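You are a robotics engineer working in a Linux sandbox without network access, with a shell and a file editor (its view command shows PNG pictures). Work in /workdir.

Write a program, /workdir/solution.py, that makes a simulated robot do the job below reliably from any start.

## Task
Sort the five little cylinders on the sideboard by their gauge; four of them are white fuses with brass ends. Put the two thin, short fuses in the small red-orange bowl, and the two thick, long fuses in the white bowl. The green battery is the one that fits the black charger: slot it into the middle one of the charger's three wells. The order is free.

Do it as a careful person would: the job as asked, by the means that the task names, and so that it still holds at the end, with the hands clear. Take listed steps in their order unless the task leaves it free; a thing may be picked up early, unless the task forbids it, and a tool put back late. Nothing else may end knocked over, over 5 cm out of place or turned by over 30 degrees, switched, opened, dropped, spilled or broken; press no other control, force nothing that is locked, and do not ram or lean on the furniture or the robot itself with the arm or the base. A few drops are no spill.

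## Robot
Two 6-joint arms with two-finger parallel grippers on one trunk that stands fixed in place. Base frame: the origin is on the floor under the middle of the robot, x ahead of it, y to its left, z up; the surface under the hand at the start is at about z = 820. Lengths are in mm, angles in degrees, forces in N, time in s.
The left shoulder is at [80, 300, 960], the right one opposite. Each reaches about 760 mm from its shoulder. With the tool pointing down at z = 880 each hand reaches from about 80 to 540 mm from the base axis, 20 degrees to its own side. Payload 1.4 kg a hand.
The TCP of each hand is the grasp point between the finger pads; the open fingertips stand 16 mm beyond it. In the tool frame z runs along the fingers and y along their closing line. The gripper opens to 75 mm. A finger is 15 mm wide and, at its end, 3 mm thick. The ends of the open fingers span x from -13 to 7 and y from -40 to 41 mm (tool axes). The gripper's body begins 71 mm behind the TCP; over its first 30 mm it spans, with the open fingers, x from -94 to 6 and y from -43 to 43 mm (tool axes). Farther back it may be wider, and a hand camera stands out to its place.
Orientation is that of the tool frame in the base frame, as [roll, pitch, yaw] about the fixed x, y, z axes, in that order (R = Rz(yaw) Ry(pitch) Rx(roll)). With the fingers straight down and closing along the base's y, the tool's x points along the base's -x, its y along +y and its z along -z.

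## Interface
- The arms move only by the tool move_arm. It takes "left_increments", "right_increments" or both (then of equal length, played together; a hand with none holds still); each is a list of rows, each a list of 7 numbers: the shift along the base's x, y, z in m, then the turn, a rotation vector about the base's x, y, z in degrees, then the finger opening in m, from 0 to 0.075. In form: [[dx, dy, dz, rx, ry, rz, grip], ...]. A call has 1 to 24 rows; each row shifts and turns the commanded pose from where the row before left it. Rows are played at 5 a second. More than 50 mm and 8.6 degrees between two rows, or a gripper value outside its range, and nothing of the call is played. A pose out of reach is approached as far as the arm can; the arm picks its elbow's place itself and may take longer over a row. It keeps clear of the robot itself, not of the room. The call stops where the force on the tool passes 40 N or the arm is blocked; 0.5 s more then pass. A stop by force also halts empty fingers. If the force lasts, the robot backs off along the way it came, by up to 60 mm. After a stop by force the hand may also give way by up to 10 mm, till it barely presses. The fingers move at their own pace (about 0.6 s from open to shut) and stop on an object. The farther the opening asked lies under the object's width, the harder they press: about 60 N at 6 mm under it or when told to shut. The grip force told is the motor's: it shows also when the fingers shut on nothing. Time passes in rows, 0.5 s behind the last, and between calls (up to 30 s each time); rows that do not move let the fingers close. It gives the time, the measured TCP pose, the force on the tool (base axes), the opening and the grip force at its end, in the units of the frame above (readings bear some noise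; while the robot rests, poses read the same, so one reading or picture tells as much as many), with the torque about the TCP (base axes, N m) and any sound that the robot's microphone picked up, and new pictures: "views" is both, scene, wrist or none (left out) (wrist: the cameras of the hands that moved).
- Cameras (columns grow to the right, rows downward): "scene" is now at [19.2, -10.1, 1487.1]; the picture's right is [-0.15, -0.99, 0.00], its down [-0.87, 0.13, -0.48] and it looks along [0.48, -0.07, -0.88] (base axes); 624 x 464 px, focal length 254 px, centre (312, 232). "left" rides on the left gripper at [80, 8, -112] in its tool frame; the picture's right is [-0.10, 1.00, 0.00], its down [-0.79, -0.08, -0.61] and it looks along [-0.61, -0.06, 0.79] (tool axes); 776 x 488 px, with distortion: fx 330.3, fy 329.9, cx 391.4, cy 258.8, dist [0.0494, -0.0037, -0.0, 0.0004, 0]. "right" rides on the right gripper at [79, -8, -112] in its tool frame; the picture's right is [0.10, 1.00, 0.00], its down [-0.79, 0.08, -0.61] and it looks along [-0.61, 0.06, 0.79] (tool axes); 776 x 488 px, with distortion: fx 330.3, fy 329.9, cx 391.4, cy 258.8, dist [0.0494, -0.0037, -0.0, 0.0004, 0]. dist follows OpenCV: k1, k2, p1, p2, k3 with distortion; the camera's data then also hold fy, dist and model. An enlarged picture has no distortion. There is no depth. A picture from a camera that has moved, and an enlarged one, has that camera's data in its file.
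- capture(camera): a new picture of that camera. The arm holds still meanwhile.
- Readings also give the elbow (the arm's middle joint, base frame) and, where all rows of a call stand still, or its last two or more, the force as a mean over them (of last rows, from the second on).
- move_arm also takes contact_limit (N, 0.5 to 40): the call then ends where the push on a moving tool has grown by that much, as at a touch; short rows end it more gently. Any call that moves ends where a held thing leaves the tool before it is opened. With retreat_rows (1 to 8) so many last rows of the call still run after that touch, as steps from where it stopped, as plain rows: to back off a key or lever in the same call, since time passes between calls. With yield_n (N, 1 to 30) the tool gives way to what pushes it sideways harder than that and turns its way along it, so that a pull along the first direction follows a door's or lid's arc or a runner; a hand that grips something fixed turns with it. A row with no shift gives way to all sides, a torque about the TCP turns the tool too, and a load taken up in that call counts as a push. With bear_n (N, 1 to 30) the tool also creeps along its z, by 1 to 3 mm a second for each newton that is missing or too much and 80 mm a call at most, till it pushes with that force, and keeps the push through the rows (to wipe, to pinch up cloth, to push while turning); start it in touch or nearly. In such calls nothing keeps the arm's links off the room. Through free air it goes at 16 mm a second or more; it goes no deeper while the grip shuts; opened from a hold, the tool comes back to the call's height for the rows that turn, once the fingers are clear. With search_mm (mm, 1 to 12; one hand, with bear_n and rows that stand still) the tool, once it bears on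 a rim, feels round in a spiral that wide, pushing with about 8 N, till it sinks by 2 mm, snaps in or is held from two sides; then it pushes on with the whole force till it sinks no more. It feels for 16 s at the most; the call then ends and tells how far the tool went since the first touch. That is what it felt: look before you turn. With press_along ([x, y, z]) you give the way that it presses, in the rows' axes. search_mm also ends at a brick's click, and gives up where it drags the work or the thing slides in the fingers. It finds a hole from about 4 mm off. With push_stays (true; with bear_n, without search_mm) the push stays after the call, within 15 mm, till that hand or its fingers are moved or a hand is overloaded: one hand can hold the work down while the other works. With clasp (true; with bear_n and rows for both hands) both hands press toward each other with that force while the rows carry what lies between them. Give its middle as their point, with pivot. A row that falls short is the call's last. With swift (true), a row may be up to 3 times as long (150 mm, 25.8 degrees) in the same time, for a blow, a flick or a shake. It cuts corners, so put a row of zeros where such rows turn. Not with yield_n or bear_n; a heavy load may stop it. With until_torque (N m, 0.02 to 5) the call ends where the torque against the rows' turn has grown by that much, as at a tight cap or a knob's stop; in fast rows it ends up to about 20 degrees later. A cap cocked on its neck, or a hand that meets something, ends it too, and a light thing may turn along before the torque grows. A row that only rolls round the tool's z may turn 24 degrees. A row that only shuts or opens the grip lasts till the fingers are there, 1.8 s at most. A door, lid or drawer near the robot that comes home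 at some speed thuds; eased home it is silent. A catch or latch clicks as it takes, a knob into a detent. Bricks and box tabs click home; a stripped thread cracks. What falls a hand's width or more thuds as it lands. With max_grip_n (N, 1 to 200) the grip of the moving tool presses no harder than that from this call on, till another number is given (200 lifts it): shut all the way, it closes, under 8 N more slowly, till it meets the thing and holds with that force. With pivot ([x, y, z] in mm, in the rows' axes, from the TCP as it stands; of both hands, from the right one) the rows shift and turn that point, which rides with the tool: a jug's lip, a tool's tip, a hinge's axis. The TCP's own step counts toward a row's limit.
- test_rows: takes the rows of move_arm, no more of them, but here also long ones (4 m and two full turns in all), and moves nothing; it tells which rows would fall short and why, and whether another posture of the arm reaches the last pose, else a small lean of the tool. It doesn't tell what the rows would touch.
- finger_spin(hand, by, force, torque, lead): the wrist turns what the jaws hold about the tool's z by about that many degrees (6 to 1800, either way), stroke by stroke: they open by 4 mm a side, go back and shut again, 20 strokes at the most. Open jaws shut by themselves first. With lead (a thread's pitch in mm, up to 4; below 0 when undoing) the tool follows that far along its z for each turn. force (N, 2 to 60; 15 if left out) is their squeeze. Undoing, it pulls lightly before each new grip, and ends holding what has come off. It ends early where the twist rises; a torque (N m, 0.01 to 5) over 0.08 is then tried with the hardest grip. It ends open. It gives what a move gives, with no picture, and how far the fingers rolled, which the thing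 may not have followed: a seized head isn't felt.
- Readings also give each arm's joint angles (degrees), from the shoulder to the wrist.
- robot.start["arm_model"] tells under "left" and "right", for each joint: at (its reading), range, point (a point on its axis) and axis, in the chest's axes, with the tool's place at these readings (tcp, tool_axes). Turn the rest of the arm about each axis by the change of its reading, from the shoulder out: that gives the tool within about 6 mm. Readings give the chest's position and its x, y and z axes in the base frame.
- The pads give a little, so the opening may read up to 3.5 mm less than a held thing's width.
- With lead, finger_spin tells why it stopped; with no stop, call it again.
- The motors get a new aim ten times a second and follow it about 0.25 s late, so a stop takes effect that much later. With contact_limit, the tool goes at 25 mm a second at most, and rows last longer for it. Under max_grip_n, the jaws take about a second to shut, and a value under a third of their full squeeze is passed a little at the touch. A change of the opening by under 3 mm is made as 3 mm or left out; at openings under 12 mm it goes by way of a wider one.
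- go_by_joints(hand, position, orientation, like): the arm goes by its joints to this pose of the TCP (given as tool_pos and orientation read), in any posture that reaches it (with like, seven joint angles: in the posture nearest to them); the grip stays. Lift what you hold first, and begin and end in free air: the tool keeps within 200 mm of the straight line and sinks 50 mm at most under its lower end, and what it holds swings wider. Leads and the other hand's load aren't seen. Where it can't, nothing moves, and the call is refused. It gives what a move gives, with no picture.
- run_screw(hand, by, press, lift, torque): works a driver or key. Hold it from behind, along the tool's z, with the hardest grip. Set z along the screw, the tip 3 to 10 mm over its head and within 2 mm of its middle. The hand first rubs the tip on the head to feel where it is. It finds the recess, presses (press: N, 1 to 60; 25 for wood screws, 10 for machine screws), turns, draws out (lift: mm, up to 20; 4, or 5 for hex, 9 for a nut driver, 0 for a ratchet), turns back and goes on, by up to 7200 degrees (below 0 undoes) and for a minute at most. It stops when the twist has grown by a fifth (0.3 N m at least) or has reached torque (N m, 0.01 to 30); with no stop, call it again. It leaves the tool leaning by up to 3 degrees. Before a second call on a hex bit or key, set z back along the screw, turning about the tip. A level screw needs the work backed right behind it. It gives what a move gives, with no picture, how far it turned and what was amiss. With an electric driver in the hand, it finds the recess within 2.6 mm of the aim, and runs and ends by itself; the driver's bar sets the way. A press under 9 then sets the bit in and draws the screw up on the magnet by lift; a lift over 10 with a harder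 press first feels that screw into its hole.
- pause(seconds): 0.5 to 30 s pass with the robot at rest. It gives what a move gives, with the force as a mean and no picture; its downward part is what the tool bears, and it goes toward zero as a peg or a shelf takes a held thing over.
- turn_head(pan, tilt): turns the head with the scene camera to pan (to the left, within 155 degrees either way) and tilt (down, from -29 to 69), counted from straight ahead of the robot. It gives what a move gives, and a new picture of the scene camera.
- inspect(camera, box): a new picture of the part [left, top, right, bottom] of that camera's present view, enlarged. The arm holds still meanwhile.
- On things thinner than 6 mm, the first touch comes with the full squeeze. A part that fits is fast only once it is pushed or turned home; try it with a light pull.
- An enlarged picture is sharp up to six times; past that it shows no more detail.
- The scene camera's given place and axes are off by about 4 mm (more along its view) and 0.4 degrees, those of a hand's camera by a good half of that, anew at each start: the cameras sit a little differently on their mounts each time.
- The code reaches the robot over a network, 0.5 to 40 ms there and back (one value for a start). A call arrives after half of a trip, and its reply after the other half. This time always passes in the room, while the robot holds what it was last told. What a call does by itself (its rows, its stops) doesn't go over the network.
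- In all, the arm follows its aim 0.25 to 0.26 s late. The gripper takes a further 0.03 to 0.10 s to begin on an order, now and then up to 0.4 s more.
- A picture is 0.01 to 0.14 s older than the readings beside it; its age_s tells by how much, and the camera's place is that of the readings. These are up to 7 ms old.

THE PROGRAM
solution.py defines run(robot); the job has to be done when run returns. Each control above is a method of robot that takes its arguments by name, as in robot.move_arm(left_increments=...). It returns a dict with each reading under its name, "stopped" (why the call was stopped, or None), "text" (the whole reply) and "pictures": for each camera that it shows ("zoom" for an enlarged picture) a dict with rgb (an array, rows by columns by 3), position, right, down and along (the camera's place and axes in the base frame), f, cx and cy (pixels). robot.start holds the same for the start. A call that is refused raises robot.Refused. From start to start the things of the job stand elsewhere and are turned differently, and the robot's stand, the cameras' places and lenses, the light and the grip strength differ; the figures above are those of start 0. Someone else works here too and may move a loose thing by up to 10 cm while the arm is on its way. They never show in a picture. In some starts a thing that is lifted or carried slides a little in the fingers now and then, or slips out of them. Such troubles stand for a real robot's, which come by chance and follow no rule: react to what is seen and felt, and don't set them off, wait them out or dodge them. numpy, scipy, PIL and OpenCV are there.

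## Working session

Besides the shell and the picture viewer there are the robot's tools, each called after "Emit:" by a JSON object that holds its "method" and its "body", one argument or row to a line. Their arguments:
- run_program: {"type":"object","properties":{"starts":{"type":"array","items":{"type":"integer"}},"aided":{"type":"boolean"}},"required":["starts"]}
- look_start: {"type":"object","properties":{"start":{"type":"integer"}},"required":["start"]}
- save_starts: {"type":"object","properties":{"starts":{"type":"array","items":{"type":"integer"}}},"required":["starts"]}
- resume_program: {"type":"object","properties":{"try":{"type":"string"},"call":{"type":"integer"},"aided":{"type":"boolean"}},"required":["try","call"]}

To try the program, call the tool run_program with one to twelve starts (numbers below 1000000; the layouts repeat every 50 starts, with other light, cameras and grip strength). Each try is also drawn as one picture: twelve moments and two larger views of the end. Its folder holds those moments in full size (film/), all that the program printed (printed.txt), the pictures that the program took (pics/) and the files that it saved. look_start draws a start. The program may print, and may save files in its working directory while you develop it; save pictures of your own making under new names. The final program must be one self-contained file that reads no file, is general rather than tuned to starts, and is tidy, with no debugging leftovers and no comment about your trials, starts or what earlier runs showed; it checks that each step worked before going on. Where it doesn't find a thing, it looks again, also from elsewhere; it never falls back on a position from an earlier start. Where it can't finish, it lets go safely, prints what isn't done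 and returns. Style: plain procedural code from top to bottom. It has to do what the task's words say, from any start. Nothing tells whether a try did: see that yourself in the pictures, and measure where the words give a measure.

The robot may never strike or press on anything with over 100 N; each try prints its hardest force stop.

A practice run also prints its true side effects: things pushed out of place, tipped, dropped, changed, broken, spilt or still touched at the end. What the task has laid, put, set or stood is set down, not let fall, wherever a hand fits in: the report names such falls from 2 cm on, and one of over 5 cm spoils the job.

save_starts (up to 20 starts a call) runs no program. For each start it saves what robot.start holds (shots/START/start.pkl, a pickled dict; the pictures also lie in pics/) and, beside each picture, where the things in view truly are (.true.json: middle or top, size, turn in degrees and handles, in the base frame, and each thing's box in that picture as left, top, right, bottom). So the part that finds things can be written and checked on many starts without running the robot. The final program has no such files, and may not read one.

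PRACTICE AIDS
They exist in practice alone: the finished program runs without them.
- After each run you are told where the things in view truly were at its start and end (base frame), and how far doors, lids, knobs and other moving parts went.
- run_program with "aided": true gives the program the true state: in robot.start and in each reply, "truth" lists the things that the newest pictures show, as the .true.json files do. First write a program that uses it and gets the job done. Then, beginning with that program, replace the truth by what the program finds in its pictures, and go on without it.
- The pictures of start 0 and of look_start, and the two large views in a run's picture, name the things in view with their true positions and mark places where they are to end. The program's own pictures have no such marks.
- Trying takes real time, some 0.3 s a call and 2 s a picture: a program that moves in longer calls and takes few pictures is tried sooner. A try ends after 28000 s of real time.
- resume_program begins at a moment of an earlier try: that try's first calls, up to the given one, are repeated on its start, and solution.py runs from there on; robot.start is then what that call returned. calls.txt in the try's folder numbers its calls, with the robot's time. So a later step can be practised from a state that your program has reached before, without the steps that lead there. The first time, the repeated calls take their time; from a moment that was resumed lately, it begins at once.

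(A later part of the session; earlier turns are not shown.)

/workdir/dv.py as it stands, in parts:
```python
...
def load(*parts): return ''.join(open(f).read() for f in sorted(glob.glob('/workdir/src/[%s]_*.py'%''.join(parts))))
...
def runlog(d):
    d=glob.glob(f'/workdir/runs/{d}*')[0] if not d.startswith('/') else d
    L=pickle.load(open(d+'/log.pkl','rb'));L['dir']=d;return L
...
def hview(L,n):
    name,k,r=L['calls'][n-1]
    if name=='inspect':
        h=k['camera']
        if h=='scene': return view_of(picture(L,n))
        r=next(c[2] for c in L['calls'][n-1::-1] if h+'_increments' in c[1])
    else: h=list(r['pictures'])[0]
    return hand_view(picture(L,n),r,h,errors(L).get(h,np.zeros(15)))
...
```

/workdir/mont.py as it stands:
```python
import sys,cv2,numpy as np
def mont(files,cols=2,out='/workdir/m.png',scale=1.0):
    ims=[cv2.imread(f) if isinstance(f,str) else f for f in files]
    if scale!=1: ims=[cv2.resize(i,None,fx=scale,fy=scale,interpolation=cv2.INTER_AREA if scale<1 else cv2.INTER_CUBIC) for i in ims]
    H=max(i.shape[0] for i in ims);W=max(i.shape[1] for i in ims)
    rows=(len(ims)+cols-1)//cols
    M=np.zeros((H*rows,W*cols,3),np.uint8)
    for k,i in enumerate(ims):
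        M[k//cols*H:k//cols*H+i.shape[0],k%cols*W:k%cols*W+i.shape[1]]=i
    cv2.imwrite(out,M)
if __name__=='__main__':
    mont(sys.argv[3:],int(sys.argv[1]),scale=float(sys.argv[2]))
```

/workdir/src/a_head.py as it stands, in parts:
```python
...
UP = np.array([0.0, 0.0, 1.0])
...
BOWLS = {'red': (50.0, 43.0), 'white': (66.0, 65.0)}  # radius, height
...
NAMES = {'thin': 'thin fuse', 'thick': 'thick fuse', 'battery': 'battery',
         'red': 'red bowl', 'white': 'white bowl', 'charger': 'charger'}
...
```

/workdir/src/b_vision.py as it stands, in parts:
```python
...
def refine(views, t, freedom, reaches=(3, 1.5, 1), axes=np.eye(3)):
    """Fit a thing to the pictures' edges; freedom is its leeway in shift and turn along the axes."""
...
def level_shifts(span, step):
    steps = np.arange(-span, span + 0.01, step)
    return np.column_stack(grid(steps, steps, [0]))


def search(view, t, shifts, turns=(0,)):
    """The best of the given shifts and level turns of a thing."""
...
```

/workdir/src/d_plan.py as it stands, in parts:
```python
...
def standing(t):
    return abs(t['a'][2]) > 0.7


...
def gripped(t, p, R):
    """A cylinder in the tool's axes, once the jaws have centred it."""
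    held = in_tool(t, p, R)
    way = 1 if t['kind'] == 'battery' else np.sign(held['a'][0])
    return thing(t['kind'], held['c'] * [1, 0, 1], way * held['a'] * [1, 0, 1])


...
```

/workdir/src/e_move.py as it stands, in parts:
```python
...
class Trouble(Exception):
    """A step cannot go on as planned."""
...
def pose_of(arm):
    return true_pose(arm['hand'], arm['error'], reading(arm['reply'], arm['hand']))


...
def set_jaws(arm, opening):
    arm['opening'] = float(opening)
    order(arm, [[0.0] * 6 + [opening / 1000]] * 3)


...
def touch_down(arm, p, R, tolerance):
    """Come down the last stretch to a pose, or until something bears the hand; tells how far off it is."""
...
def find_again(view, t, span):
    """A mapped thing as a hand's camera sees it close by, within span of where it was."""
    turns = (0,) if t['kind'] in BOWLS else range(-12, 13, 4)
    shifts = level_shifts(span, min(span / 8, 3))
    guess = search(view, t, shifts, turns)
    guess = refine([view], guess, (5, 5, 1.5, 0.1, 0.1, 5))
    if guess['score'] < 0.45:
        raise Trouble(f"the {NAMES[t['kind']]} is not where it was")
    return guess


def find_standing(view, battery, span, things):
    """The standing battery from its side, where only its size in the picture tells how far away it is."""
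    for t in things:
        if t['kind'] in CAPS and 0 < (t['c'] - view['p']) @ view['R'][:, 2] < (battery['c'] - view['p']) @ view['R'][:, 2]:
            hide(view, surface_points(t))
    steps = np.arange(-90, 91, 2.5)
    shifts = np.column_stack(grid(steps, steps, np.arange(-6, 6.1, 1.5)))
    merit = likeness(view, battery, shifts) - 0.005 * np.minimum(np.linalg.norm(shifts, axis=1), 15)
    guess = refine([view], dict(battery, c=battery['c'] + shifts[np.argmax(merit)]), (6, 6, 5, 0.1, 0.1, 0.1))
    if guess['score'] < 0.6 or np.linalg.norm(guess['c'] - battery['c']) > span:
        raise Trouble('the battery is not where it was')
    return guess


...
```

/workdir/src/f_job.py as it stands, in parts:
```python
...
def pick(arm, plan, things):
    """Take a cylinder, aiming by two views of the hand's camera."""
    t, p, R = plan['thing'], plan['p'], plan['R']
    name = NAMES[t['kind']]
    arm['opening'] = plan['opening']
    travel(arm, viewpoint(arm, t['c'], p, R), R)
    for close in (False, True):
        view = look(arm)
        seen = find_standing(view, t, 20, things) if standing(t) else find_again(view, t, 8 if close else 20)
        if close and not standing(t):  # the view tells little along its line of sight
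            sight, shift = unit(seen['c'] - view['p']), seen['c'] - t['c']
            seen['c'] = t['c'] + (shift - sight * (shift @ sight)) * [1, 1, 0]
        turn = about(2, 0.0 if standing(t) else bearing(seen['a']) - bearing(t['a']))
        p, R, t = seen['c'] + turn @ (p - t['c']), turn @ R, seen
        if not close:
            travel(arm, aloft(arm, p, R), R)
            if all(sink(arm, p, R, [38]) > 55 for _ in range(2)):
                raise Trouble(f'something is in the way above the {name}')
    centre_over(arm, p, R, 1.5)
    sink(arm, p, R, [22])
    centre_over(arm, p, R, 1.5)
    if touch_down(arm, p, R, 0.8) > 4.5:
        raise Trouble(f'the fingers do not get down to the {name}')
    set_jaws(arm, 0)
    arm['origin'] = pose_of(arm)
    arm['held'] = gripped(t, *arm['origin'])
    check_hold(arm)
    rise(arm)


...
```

View /workdir/m.png

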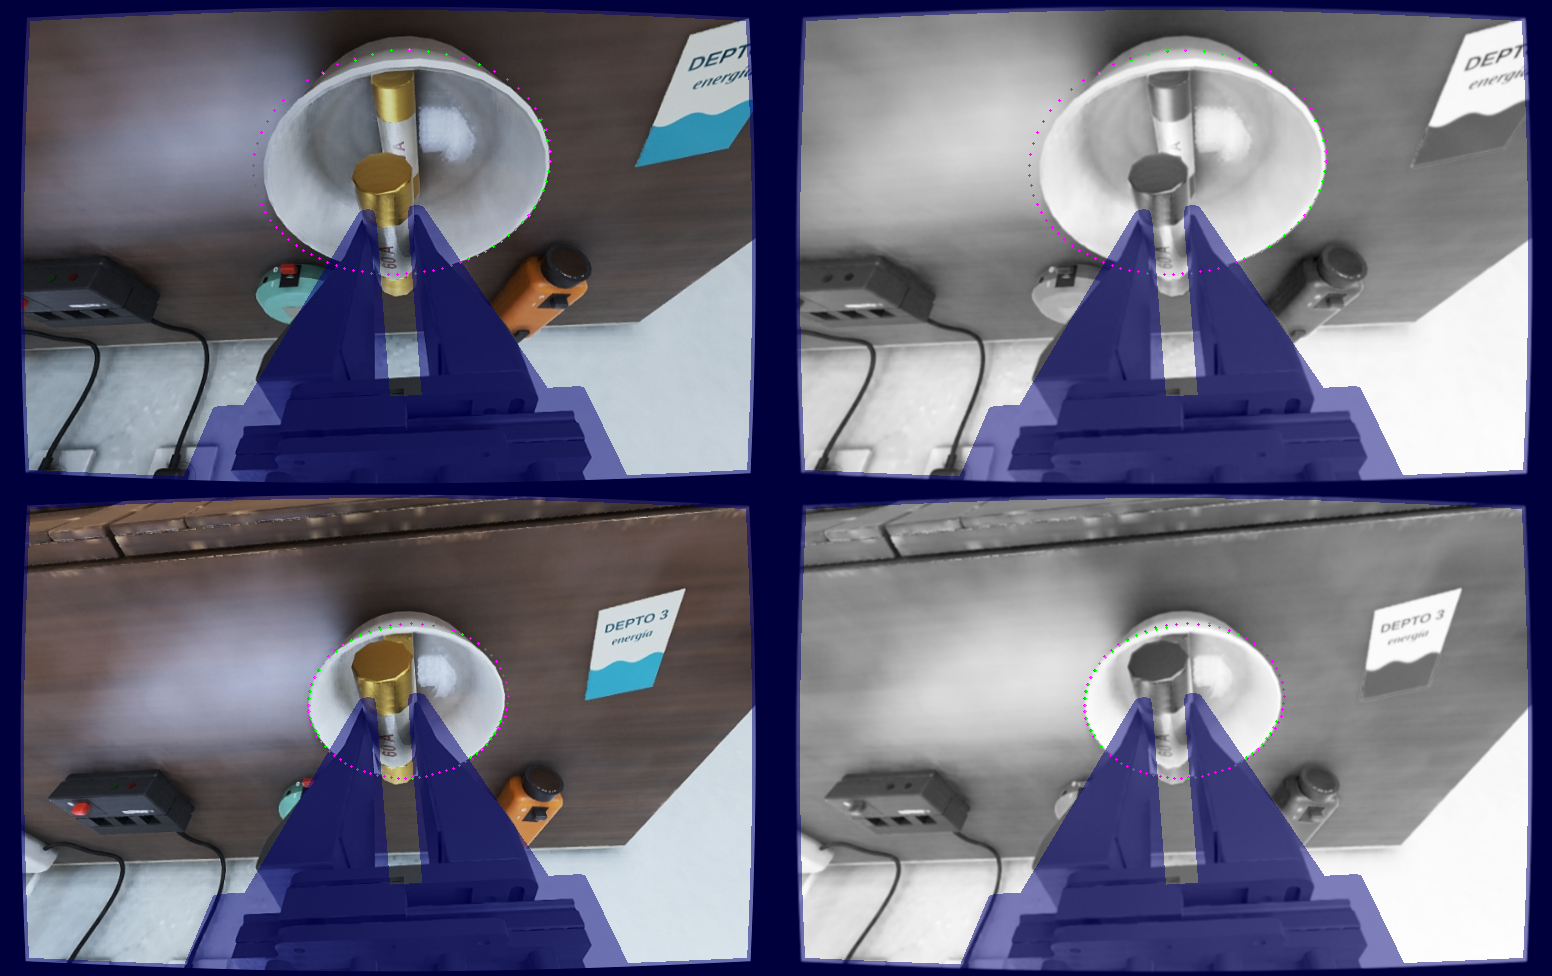

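```bash
cd /workdir && cat > bz.py <<'EOF'
from dv import *
res={'red':[],'white':[]}
for d in sorted(glob.glob('runs/01[34]_start*'))[int(sys.argv[1])::2]:
    L=runlog('/workdir/'+d)
    for n,tag,x in L['notes']:
        if tag=='again' and x[0]['kind'] in BOWLS:
            v=hview(L,n);t=x[0]
            sh=(level_shifts(20,2.5)[:,None]+np.outer(np.arange(-8,8.1,2),UP)).reshape(-1,3)
            g=refine([v],search(v,t,sh),(5,5,4,.1,.1,.1))
            rng=np.linalg.norm(v['p']-t['c']-BOWLS[t['kind']][1]*UP)
            res[t['kind']].append((rng,g['c'][2]-820,g['score'],x[1]['score'],np.linalg.norm((g['c']-x[1]['c'])[:2])))
pickle.dump(res,open(f'bz{sys.argv[1]}.pkl','wb'))
EOF
python3 bz.py 0 & python3 bz.py 1; wait; python3 - <<'EOF'
import pickle,numpy as np
np.set_printoptions(precision=2,suppress=True,linewidth=200)
for k in ('red','white'):
    a=np.array(sum((pickle.load(open(f'/workdir/bz{i}.pkl','rb'))[k] for i in (0,1)),[]))
    for nm,m in (('near',a[:,0]<195),('far',a[:,0]>=195)):
        b=a[m];print(k,nm,len(b),'range %.0f'%b[:,0].mean(),'dz %.1f+-%.1f'%(b[:,1].mean(),b[:,1].std()),'score new',np.percentile(b[:,2],[0,10,50]),'old',np.percentile(b[:,3],[0,10,50]),'dxy',np.percentile(b[:,4],[50,90,100]))
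EOF
grep -h -A3 '"soup bowl"' shots/{0,1,2,3}/pics/000_scene.true.json | head -5; python3 -c "
import json
for s in range(0,30,3):
  print([(t['name'][:5],t['size']) for t in json.load(open(f'/workdir/shots/{s}/pics/000_scene.true.json'))['things'] if 'bowl' in t['name']])"
```

```text
red near 26 range 184 dz -3.4+-2.0 score new [0.71 0.78 0.92] old [0.78 0.83 0.93] dxy [2.22 5.55 7.39]
red far 26 range 249 dz -4.2+-2.4 score new [0.83 0.88 0.93] old [0.82 0.83 0.91] dxy [2.03 6.58 7.83]
white near 25 range 168 dz -1.4+-2.0 score new [0.66 0.72 0.81] old [0.54 0.76 0.81] dxy [0.34 3.82 4.96]
white far 23 range 220 dz -2.5+-1.8 score new [0.59 0.85 0.92] old [0.58 0.84 0.92] dxy [0.59 1.52 4.05]
{"time_s": 0.0, "things": [{"name": "30 A cartridge fuse", "centre": [430.0, -138.0, 827.0], "size": [14.0, 50.0, 14.0], "yaw": 7.0, "tilt": 0, "foot_top_z": [820.0, 834.0], "box": [326, 210, 343, 218]}, {"name": "salsa bowl", "centre": [451.0, -296.0, 842.0], "size": [100.0, 100.0, 43.0], "yaw": -140.0, "tilt": 0, "foot_top_z": [820.0, 863.0], "box": [368, 183, 401, 212]}, {"name": "30 A cartridge fuse", "centre": [478.0, -65.0, 827.0], "size": [14.0, 50.0, 14.0], "yaw": -3.0, "tilt": 0, "foot_top_z": [820.0, 834.0], "box": [300, 202, 317, 207]}, {"name": "60 A cartridge fuse", "centre": [515.0, -171.0, 830.0], "size": [21.0, 76.0, 21.0], "yaw": -75.0, "tilt": 0, "foot_top_z": [820.0, 841.0], "box": [331, 180, 347, 201]}, {"name": "soup bowl", "centre": [473.0, 263.0, 852.0], "size": [132.0, 132.0, 65.0], "yaw": 18.0, "tilt": 0, "foot_top_z": [820.0, 885.0], "box": [171, 191, 219, 233]}, {"name": "60 A cartridge fuse", "centre": [492.0, 106.0, 830.0], "size": [21.0, 76.0, 21.0], "yaw": -92.0, "tilt": 0, "foot_top_z": [820.0, 841.0], "box": [250, 196, 257, 219]}, {"name": "rechargeable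 battery", "centre": [535.0, -95.0, 845.0], "size": [14.0, 14.0, 50.0], "yaw": -120.0, "tilt": 0, "foot_top_z": [820.0, 870.0], "box": [313, 179, 318, 192]}, {"name": "charger well 2", "top": [650.0, 20.0, 832.0], "size": [18.0, 18.0], "yaw": -90.0}, {"name": "key card", "centre": [490.0, 530.0, 821.0], "size": [54.0, 85.0, 1.0], "yaw": 102.0, "tilt": 0, "foot_top_z": [820.0, 821.0], "box": [104, 217, 123, 242]}, {"name": "games drawer", "centre": [546.0, -90.0, 713.0], "handles": [[352.0, -90.0, 740.0]], "moves": "slides", "axis": [-1.0, 0.0, 0.0], "now": 0.0, "shut_open": [0.0, 312.0], "box": [236, 217, 403, 264]}, {"name": "router", "centre": [730.0, -280.0, 905.0], "size": [180.0, 140.0, 171.0], "yaw": -90.0, "tilt": 0, "foot_top_z": [820.0, 991.0], "box": [330, 85, 386, 157]}, {"name": "sideboard top drawer", "centre": [537.0, 417.0, 652.0], "handles": [[352.0, 416.0, 695.0]], "moves": "slides", "axis": [-1.0, 0.0, 0.0], "now": 0.0, "shut_open": [0.0, 312.0], "box": [56, 240, 251, 293]}, {"name": "charger switch", "centre": [612.0, 0.0, 863.0], "handles": [[612.0, 0.0, 863.0]], "moves": "slides", "axis": [1.0, 0.0, 0.0], "now": 0.0, "shut_open": [0.0, 14.0]}, {"name": "safe door", "centre": [520.0, -640.0, 942.0], "moves": "turns", "axis": [0.0, 0.0, -1.0], "pivot": [512.0, -464.0, 820.0], "now": 0.0, "shut_open": [0.0, 100.0], "box": [423, 103, 588, 181]}, {"name": "mosquito vaporiser", "centre": [680.0, 240.0, 835.0], "size": [100.0, 100.0, 30.0], "yaw": -90.0, "tilt": 1, "foot_top_z": [820.0, 851.0], "box": [196, 155, 227, 180]}, {"name": "bedding drawer", "centre": [545.0, -607.0, 713.0], "handles": [[352.0, -606.0, 740.0]], "moves": "slides", "axis": [-1.0, 0.0, 0.0], "now": 0.0, "shut_open": [0.0, 312.0], "box": [392, 197, 557, 243]}]}
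--
{"time_s": 0.0, "things": [{"name": "30 A cartridge fuse", "centre": [520.0, -57.0, 827.0], "size": [14.0, 50.0, 14.0], "yaw": 31.0, "tilt": 0, "foot_top_z": [820.0, 834.0], "box": [318, 252, 334, 263]}, {"name": "salsa bowl", "centre": [547.0, -332.0, 842.0], "size": [100.0, 100.0, 43.0], "yaw": -30.0, "tilt": 0, "foot_top_z": [820.0, 863.0], "box": [399, 228, 416, 257]}, {"name": "30 A cartridge fuse", "centre": [469.0, 91.0, 827.0], "size": [14.0, 50.0, 14.0], "yaw": -157.0, "tilt": 0, "foot_top_z": [820.0, 834.0], "box": [268, 269, 285, 279]}, {"name": "60 A cartridge fuse", "centre": [632.0, -139.0, 830.0], "size": [21.0, 76.0, 21.0], "yaw": -175.0, "tilt": 0, "foot_top_z": [820.0, 841.0], "box": [336, 225, 360, 233]}, {"name": "soup bowl", "centre": [549.0, 256.0, 852.0], "size": [132.0, 132.0, 65.0], "yaw": 24.0, "tilt": 0, "foot_top_z": [820.0, 885.0], "box": [199, 226, 242, 266]}, {"name": "60 A cartridge fuse", "centre": [608.0, 118.0, 830.0], "size": [21.0, 76.0, 21.0], "yaw": 157.0, "tilt": 0, "foot_top_z": [820.0, 841.0], "box": [258, 231, 282, 243]}, {"name": "rechargeable battery", "centre": [580.0, -66.0, 845.0], "size": [14.0, 14.0, 50.0], "yaw": 171.0, "tilt": 0, "foot_top_z": [820.0, 870.0], "box": [325, 232, 330, 246]}, {"name": "charger well 2", "top": [700.0, -30.0, 832.0], "size": [18.0, 18.0], "yaw": -90.0}, {"name": "key card", "centre": [540.0, 480.0, 821.0], "size": [54.0, 85.0, 1.0], "yaw": 102.0, "tilt": 0, "foot_top_z": [820.0, 821.0], "box": [139, 248, 162, 274]}, {"name": "vaporiser switch", "centre": [674.0, 190.0, 832.0], "handles": [[674.0, 190.0, 832.0]], "moves": "slides", "axis": [-0.01, 0.0, 1.0], "now": -0.0, "shut_open": [0.0, 8.0]}, {"name": "games drawer", "centre": [596.0, -140.0, 713.0], "handles": [[402.0, -140.0, 740.0]],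 "moves": "slides", "axis": [-1.0, 0.0, 0.0], "now": 0.0, "shut_open": [0.0, 312.0], "box": [267, 277, 445, 312]}, {"name": "sideboard top drawer", "centre": [587.0, 367.0, 652.0], "handles": [[402.0, 366.0, 695.0]], "moves": "slides", "axis": [-1.0, 0.0, 0.0], "now": 0.0, "shut_open": [0.0, 312.0], "box": [115, 284, 275, 330]}, {"name": "mosquito vaporiser", "centre": [730.0, 190.0, 835.0], "size": [100.0, 100.0, 30.0], "yaw": -90.0, "tilt": 1, "foot_top_z": [820.0, 851.0], "box": [237, 200, 265, 223]}, {"name": "charger switch", "centre": [662.0, -50.0, 863.0], "handles": [[662.0, -50.0, 863.0]], "moves": "slides", "axis": [1.0, 0.0, 0.0], "now": 0.0, "shut_open": [0.0, 14.0]}, {"name": "router", "centre": [780.0, -330.0, 905.0], "size": [180.0, 140.0, 171.0], "yaw": -90.0, "tilt": 0, "foot_top_z": [820.0, 991.0], "box": [368, 148, 422, 212]}, {"name": "dynamo torch", "centre": [747.0, 431.0, 840.0], "size": [56.0, 146.0, 41.0], "yaw": -100.0, "tilt": 0, "foot_top_z": [820.0, 861.0], "box": [183, 192, 199, 205]}]}
--
{"time_s": 0.0, "things": [{"name": "30 A cartridge fuse", "centre": [436.0, -309.0, 827.0], "size": [14.0, 50.0, 14.0], "yaw": -143.0, "tilt": 0, "foot_top_z": [820.0, 834.0], "box": [412, 261, 427, 274]}, {"name": "salsa bowl", "centre": [545.0, -312.0, 842.0], "size": [100.0, 100.0, 43.0], "yaw": -159.0, "tilt": 0, "foot_top_z": [820.0, 863.0], "box": [397, 216, 418, 246]}, {"name": "30 A cartridge fuse", "centre": [451.0, 96.0, 827.0], "size": [14.0, 50.0, 14.0], "yaw": 75.0, "tilt": 0, "foot_top_z": [820.0, 834.0], "box": [267, 256, 278, 273]}, {"name": "60 A cartridge fuse", "centre": [452.0, -156.0, 830.0], "size": [21.0, 76.0, 21.0], "yaw": -138.0, "tilt": 0, "foot_top_z": [820.0, 841.0], "box": [351, 252, 375, 273]}, {"name": "soup bowl", "centre":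 [524.0, 307.0, 852.0], "size": [132.0, 132.0, 65.0], "yaw": 96.0, "tilt": 0, "foot_top_z": [820.0, 885.0], "box": [184, 214, 220, 257]}, {"name": "60 A cartridge fuse", "centre": [546.0, 42.0, 830.0], "size": [21.0, 76.0, 21.0], "yaw": 26.0, "tilt": 0, "foot_top_z": [820.0, 841.0], "box": [280, 229, 306, 244]}, {"name": "rechargeable battery", "centre": [413.0, -27.0, 845.0], "size": [14.0, 14.0, 50.0], "yaw": 158.0, "tilt": 0, "foot_top_z": [820.0, 870.0], "box": [314, 266, 320, 279]}, {"name": "charger well 2", "top": [650.0, -30.0, 832.0], "size": [18.0, 18.0], "yaw": -90.0}, {"name": "key card", "centre": [490.0, 480.0, 821.0], "size": [54.0, 85.0, 1.0], "yaw": 102.0, "tilt": 0, "foot_top_z": [820.0, 821.0], "box": [126, 243, 150, 270]}, {"name": "games drawer", "centre": [546.0, -140.0, 713.0], "handles": [[352.0, -140.0, 740.0]], "moves": "slides", "axis": [-1.0, 0.0, 0.0], "now": 0.0, "shut_open": [0.0, 312.0], "box": [263, 282, 455, 314]}, {"name": "sideboard top drawer", "centre": [537.0, 367.0, 652.0], "handles": [[352.0, 366.0, 695.0]], "moves": "slides", "axis": [-1.0, 0.0, 0.0], "now": 0.0, "shut_open": [0.0, 312.0], "box": [113, 285, 271, 327]}, {"name": "mosquito vaporiser", "centre": [680.0, 190.0, 835.0], "size": [100.0, 100.0, 30.0], "yaw": -90.0, "tilt": 1, "foot_top_z": [820.0, 851.0], "box": [232, 191, 263, 217]}, {"name": "router", "centre": [730.0, -330.0, 905.0], "size": [180.0, 140.0, 171.0], "yaw": -90.0, "tilt": 0, "foot_top_z": [820.0, 991.0], "box": [376, 139, 437, 208]}, {"name": "charger switch", "centre": [612.0, -50.0, 863.0], "handles": [[612.0, -50.0, 863.0]], "moves": "slides", "axis": [1.0, 0.0, 0.0], "now": 0.0, "shut_open": [0.0, 14.0]}, {"name": "battery charger", "centre": [640.0, -30.0, 838.0], "size": [110.0, 80.0, 36.0], "yaw":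 -90.0, "tilt": 0, "foot_top_z": [820.0, 856.0], "box": [298, 198, 335, 224]}, {"name": "mosquito vaporiser cord", "centre": [793.0, 200.0, 884.0], "corners": [[730.0, 190.0, 831.0], [730.0, 190.0, 831.0], [829.0, 211.0, 965.0], [829.0, 211.0, 965.0]], "top_z": 971.0, "box": [239, 142, 252, 192]}]}
[('salsa', [100.0, 100.0, 43.0]), ('soup ', [132.0, 132.0, 65.0])]
[('salsa', [100.0, 100.0, 43.0]), ('soup ', [132.0, 132.0, 65.0])]
[('salsa', [100.0, 100.0, 43.0]), ('soup ', [132.0, 132.0, 65.0])]
[('salsa', [100.0, 100.0, 43.0]), ('soup ', [132.0, 132.0, 65.0])]
[('salsa', [100.0, 100.0, 43.0]), ('soup ', [132.0, 132.0, 65.0])]
[('salsa', [100.0, 100.0, 43.0]), ('soup ', [132.0, 132.0, 65.0])]
[('salsa', [100.0, 100.0, 43.0]), ('soup ', [132.0, 132.0, 65.0])]
[('salsa', [100.0, 100.0, 43.0]), ('soup ', [132.0, 132.0, 65.0])]
[('salsa', [100.0, 100.0, 43.0]), ('soup ', [132.0, 132.0, 65.0])]
[('salsa', [100.0, 100.0, 43.0]), ('soup ', [132.0, 132.0, 65.0])]
```

```bash
cd /workdir && python3 - <<'EOF'
p='src/e_move.py';s=open(p).read()
old=s[s.index("    shifts = level_shifts(span, min(span / 8, 3))"):s.index("def find_standing")]
new='''    guess = search(view, t, level_shifts(span, min(span / 8, 3)), turns)
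    fitted = refine([view], guess, (5, 5, 1.5, 0.1, 0.1, 5))
    seen = fitted if fitted['score'] > guess['score'] - 0.15 else guess
    if seen['score'] < 0.45:
        raise Trouble(f"the {NAMES[t['kind']]} is not where it was")
    return seen


'''
s=s.replace(old,new)
open(p,'w').write(s)
p='src/f_job.py';s=open(p).read()
s=s.replace('''    if touch_down(arm, p, R, 0.8) > 4.5:
        raise Trouble(f'the fingers do not get down to the {name}')
    set_jaws(arm, 0)
    arm['origin'] = pose_of(arm)
    arm['held'] = gripped(t, *arm['origin'])
''','''    if touch_down(arm, p, R, 0.8) > 7.5:
        raise Trouble(f'the fingers do not get down to the {name}')
    on_table = not standing(t) and pose_of(arm)[0][2] > p[2]
    set_jaws(arm, 0)
    place, axes = arm['origin'] = pose_of(arm)
    arm['held'] = gripped(t, np.r_[place[:2], p[2]] if on_table else place, axes)
''')
open(p,'w').write(s)
EOF
./mk.sh
```

```text
1633 solution.py
```

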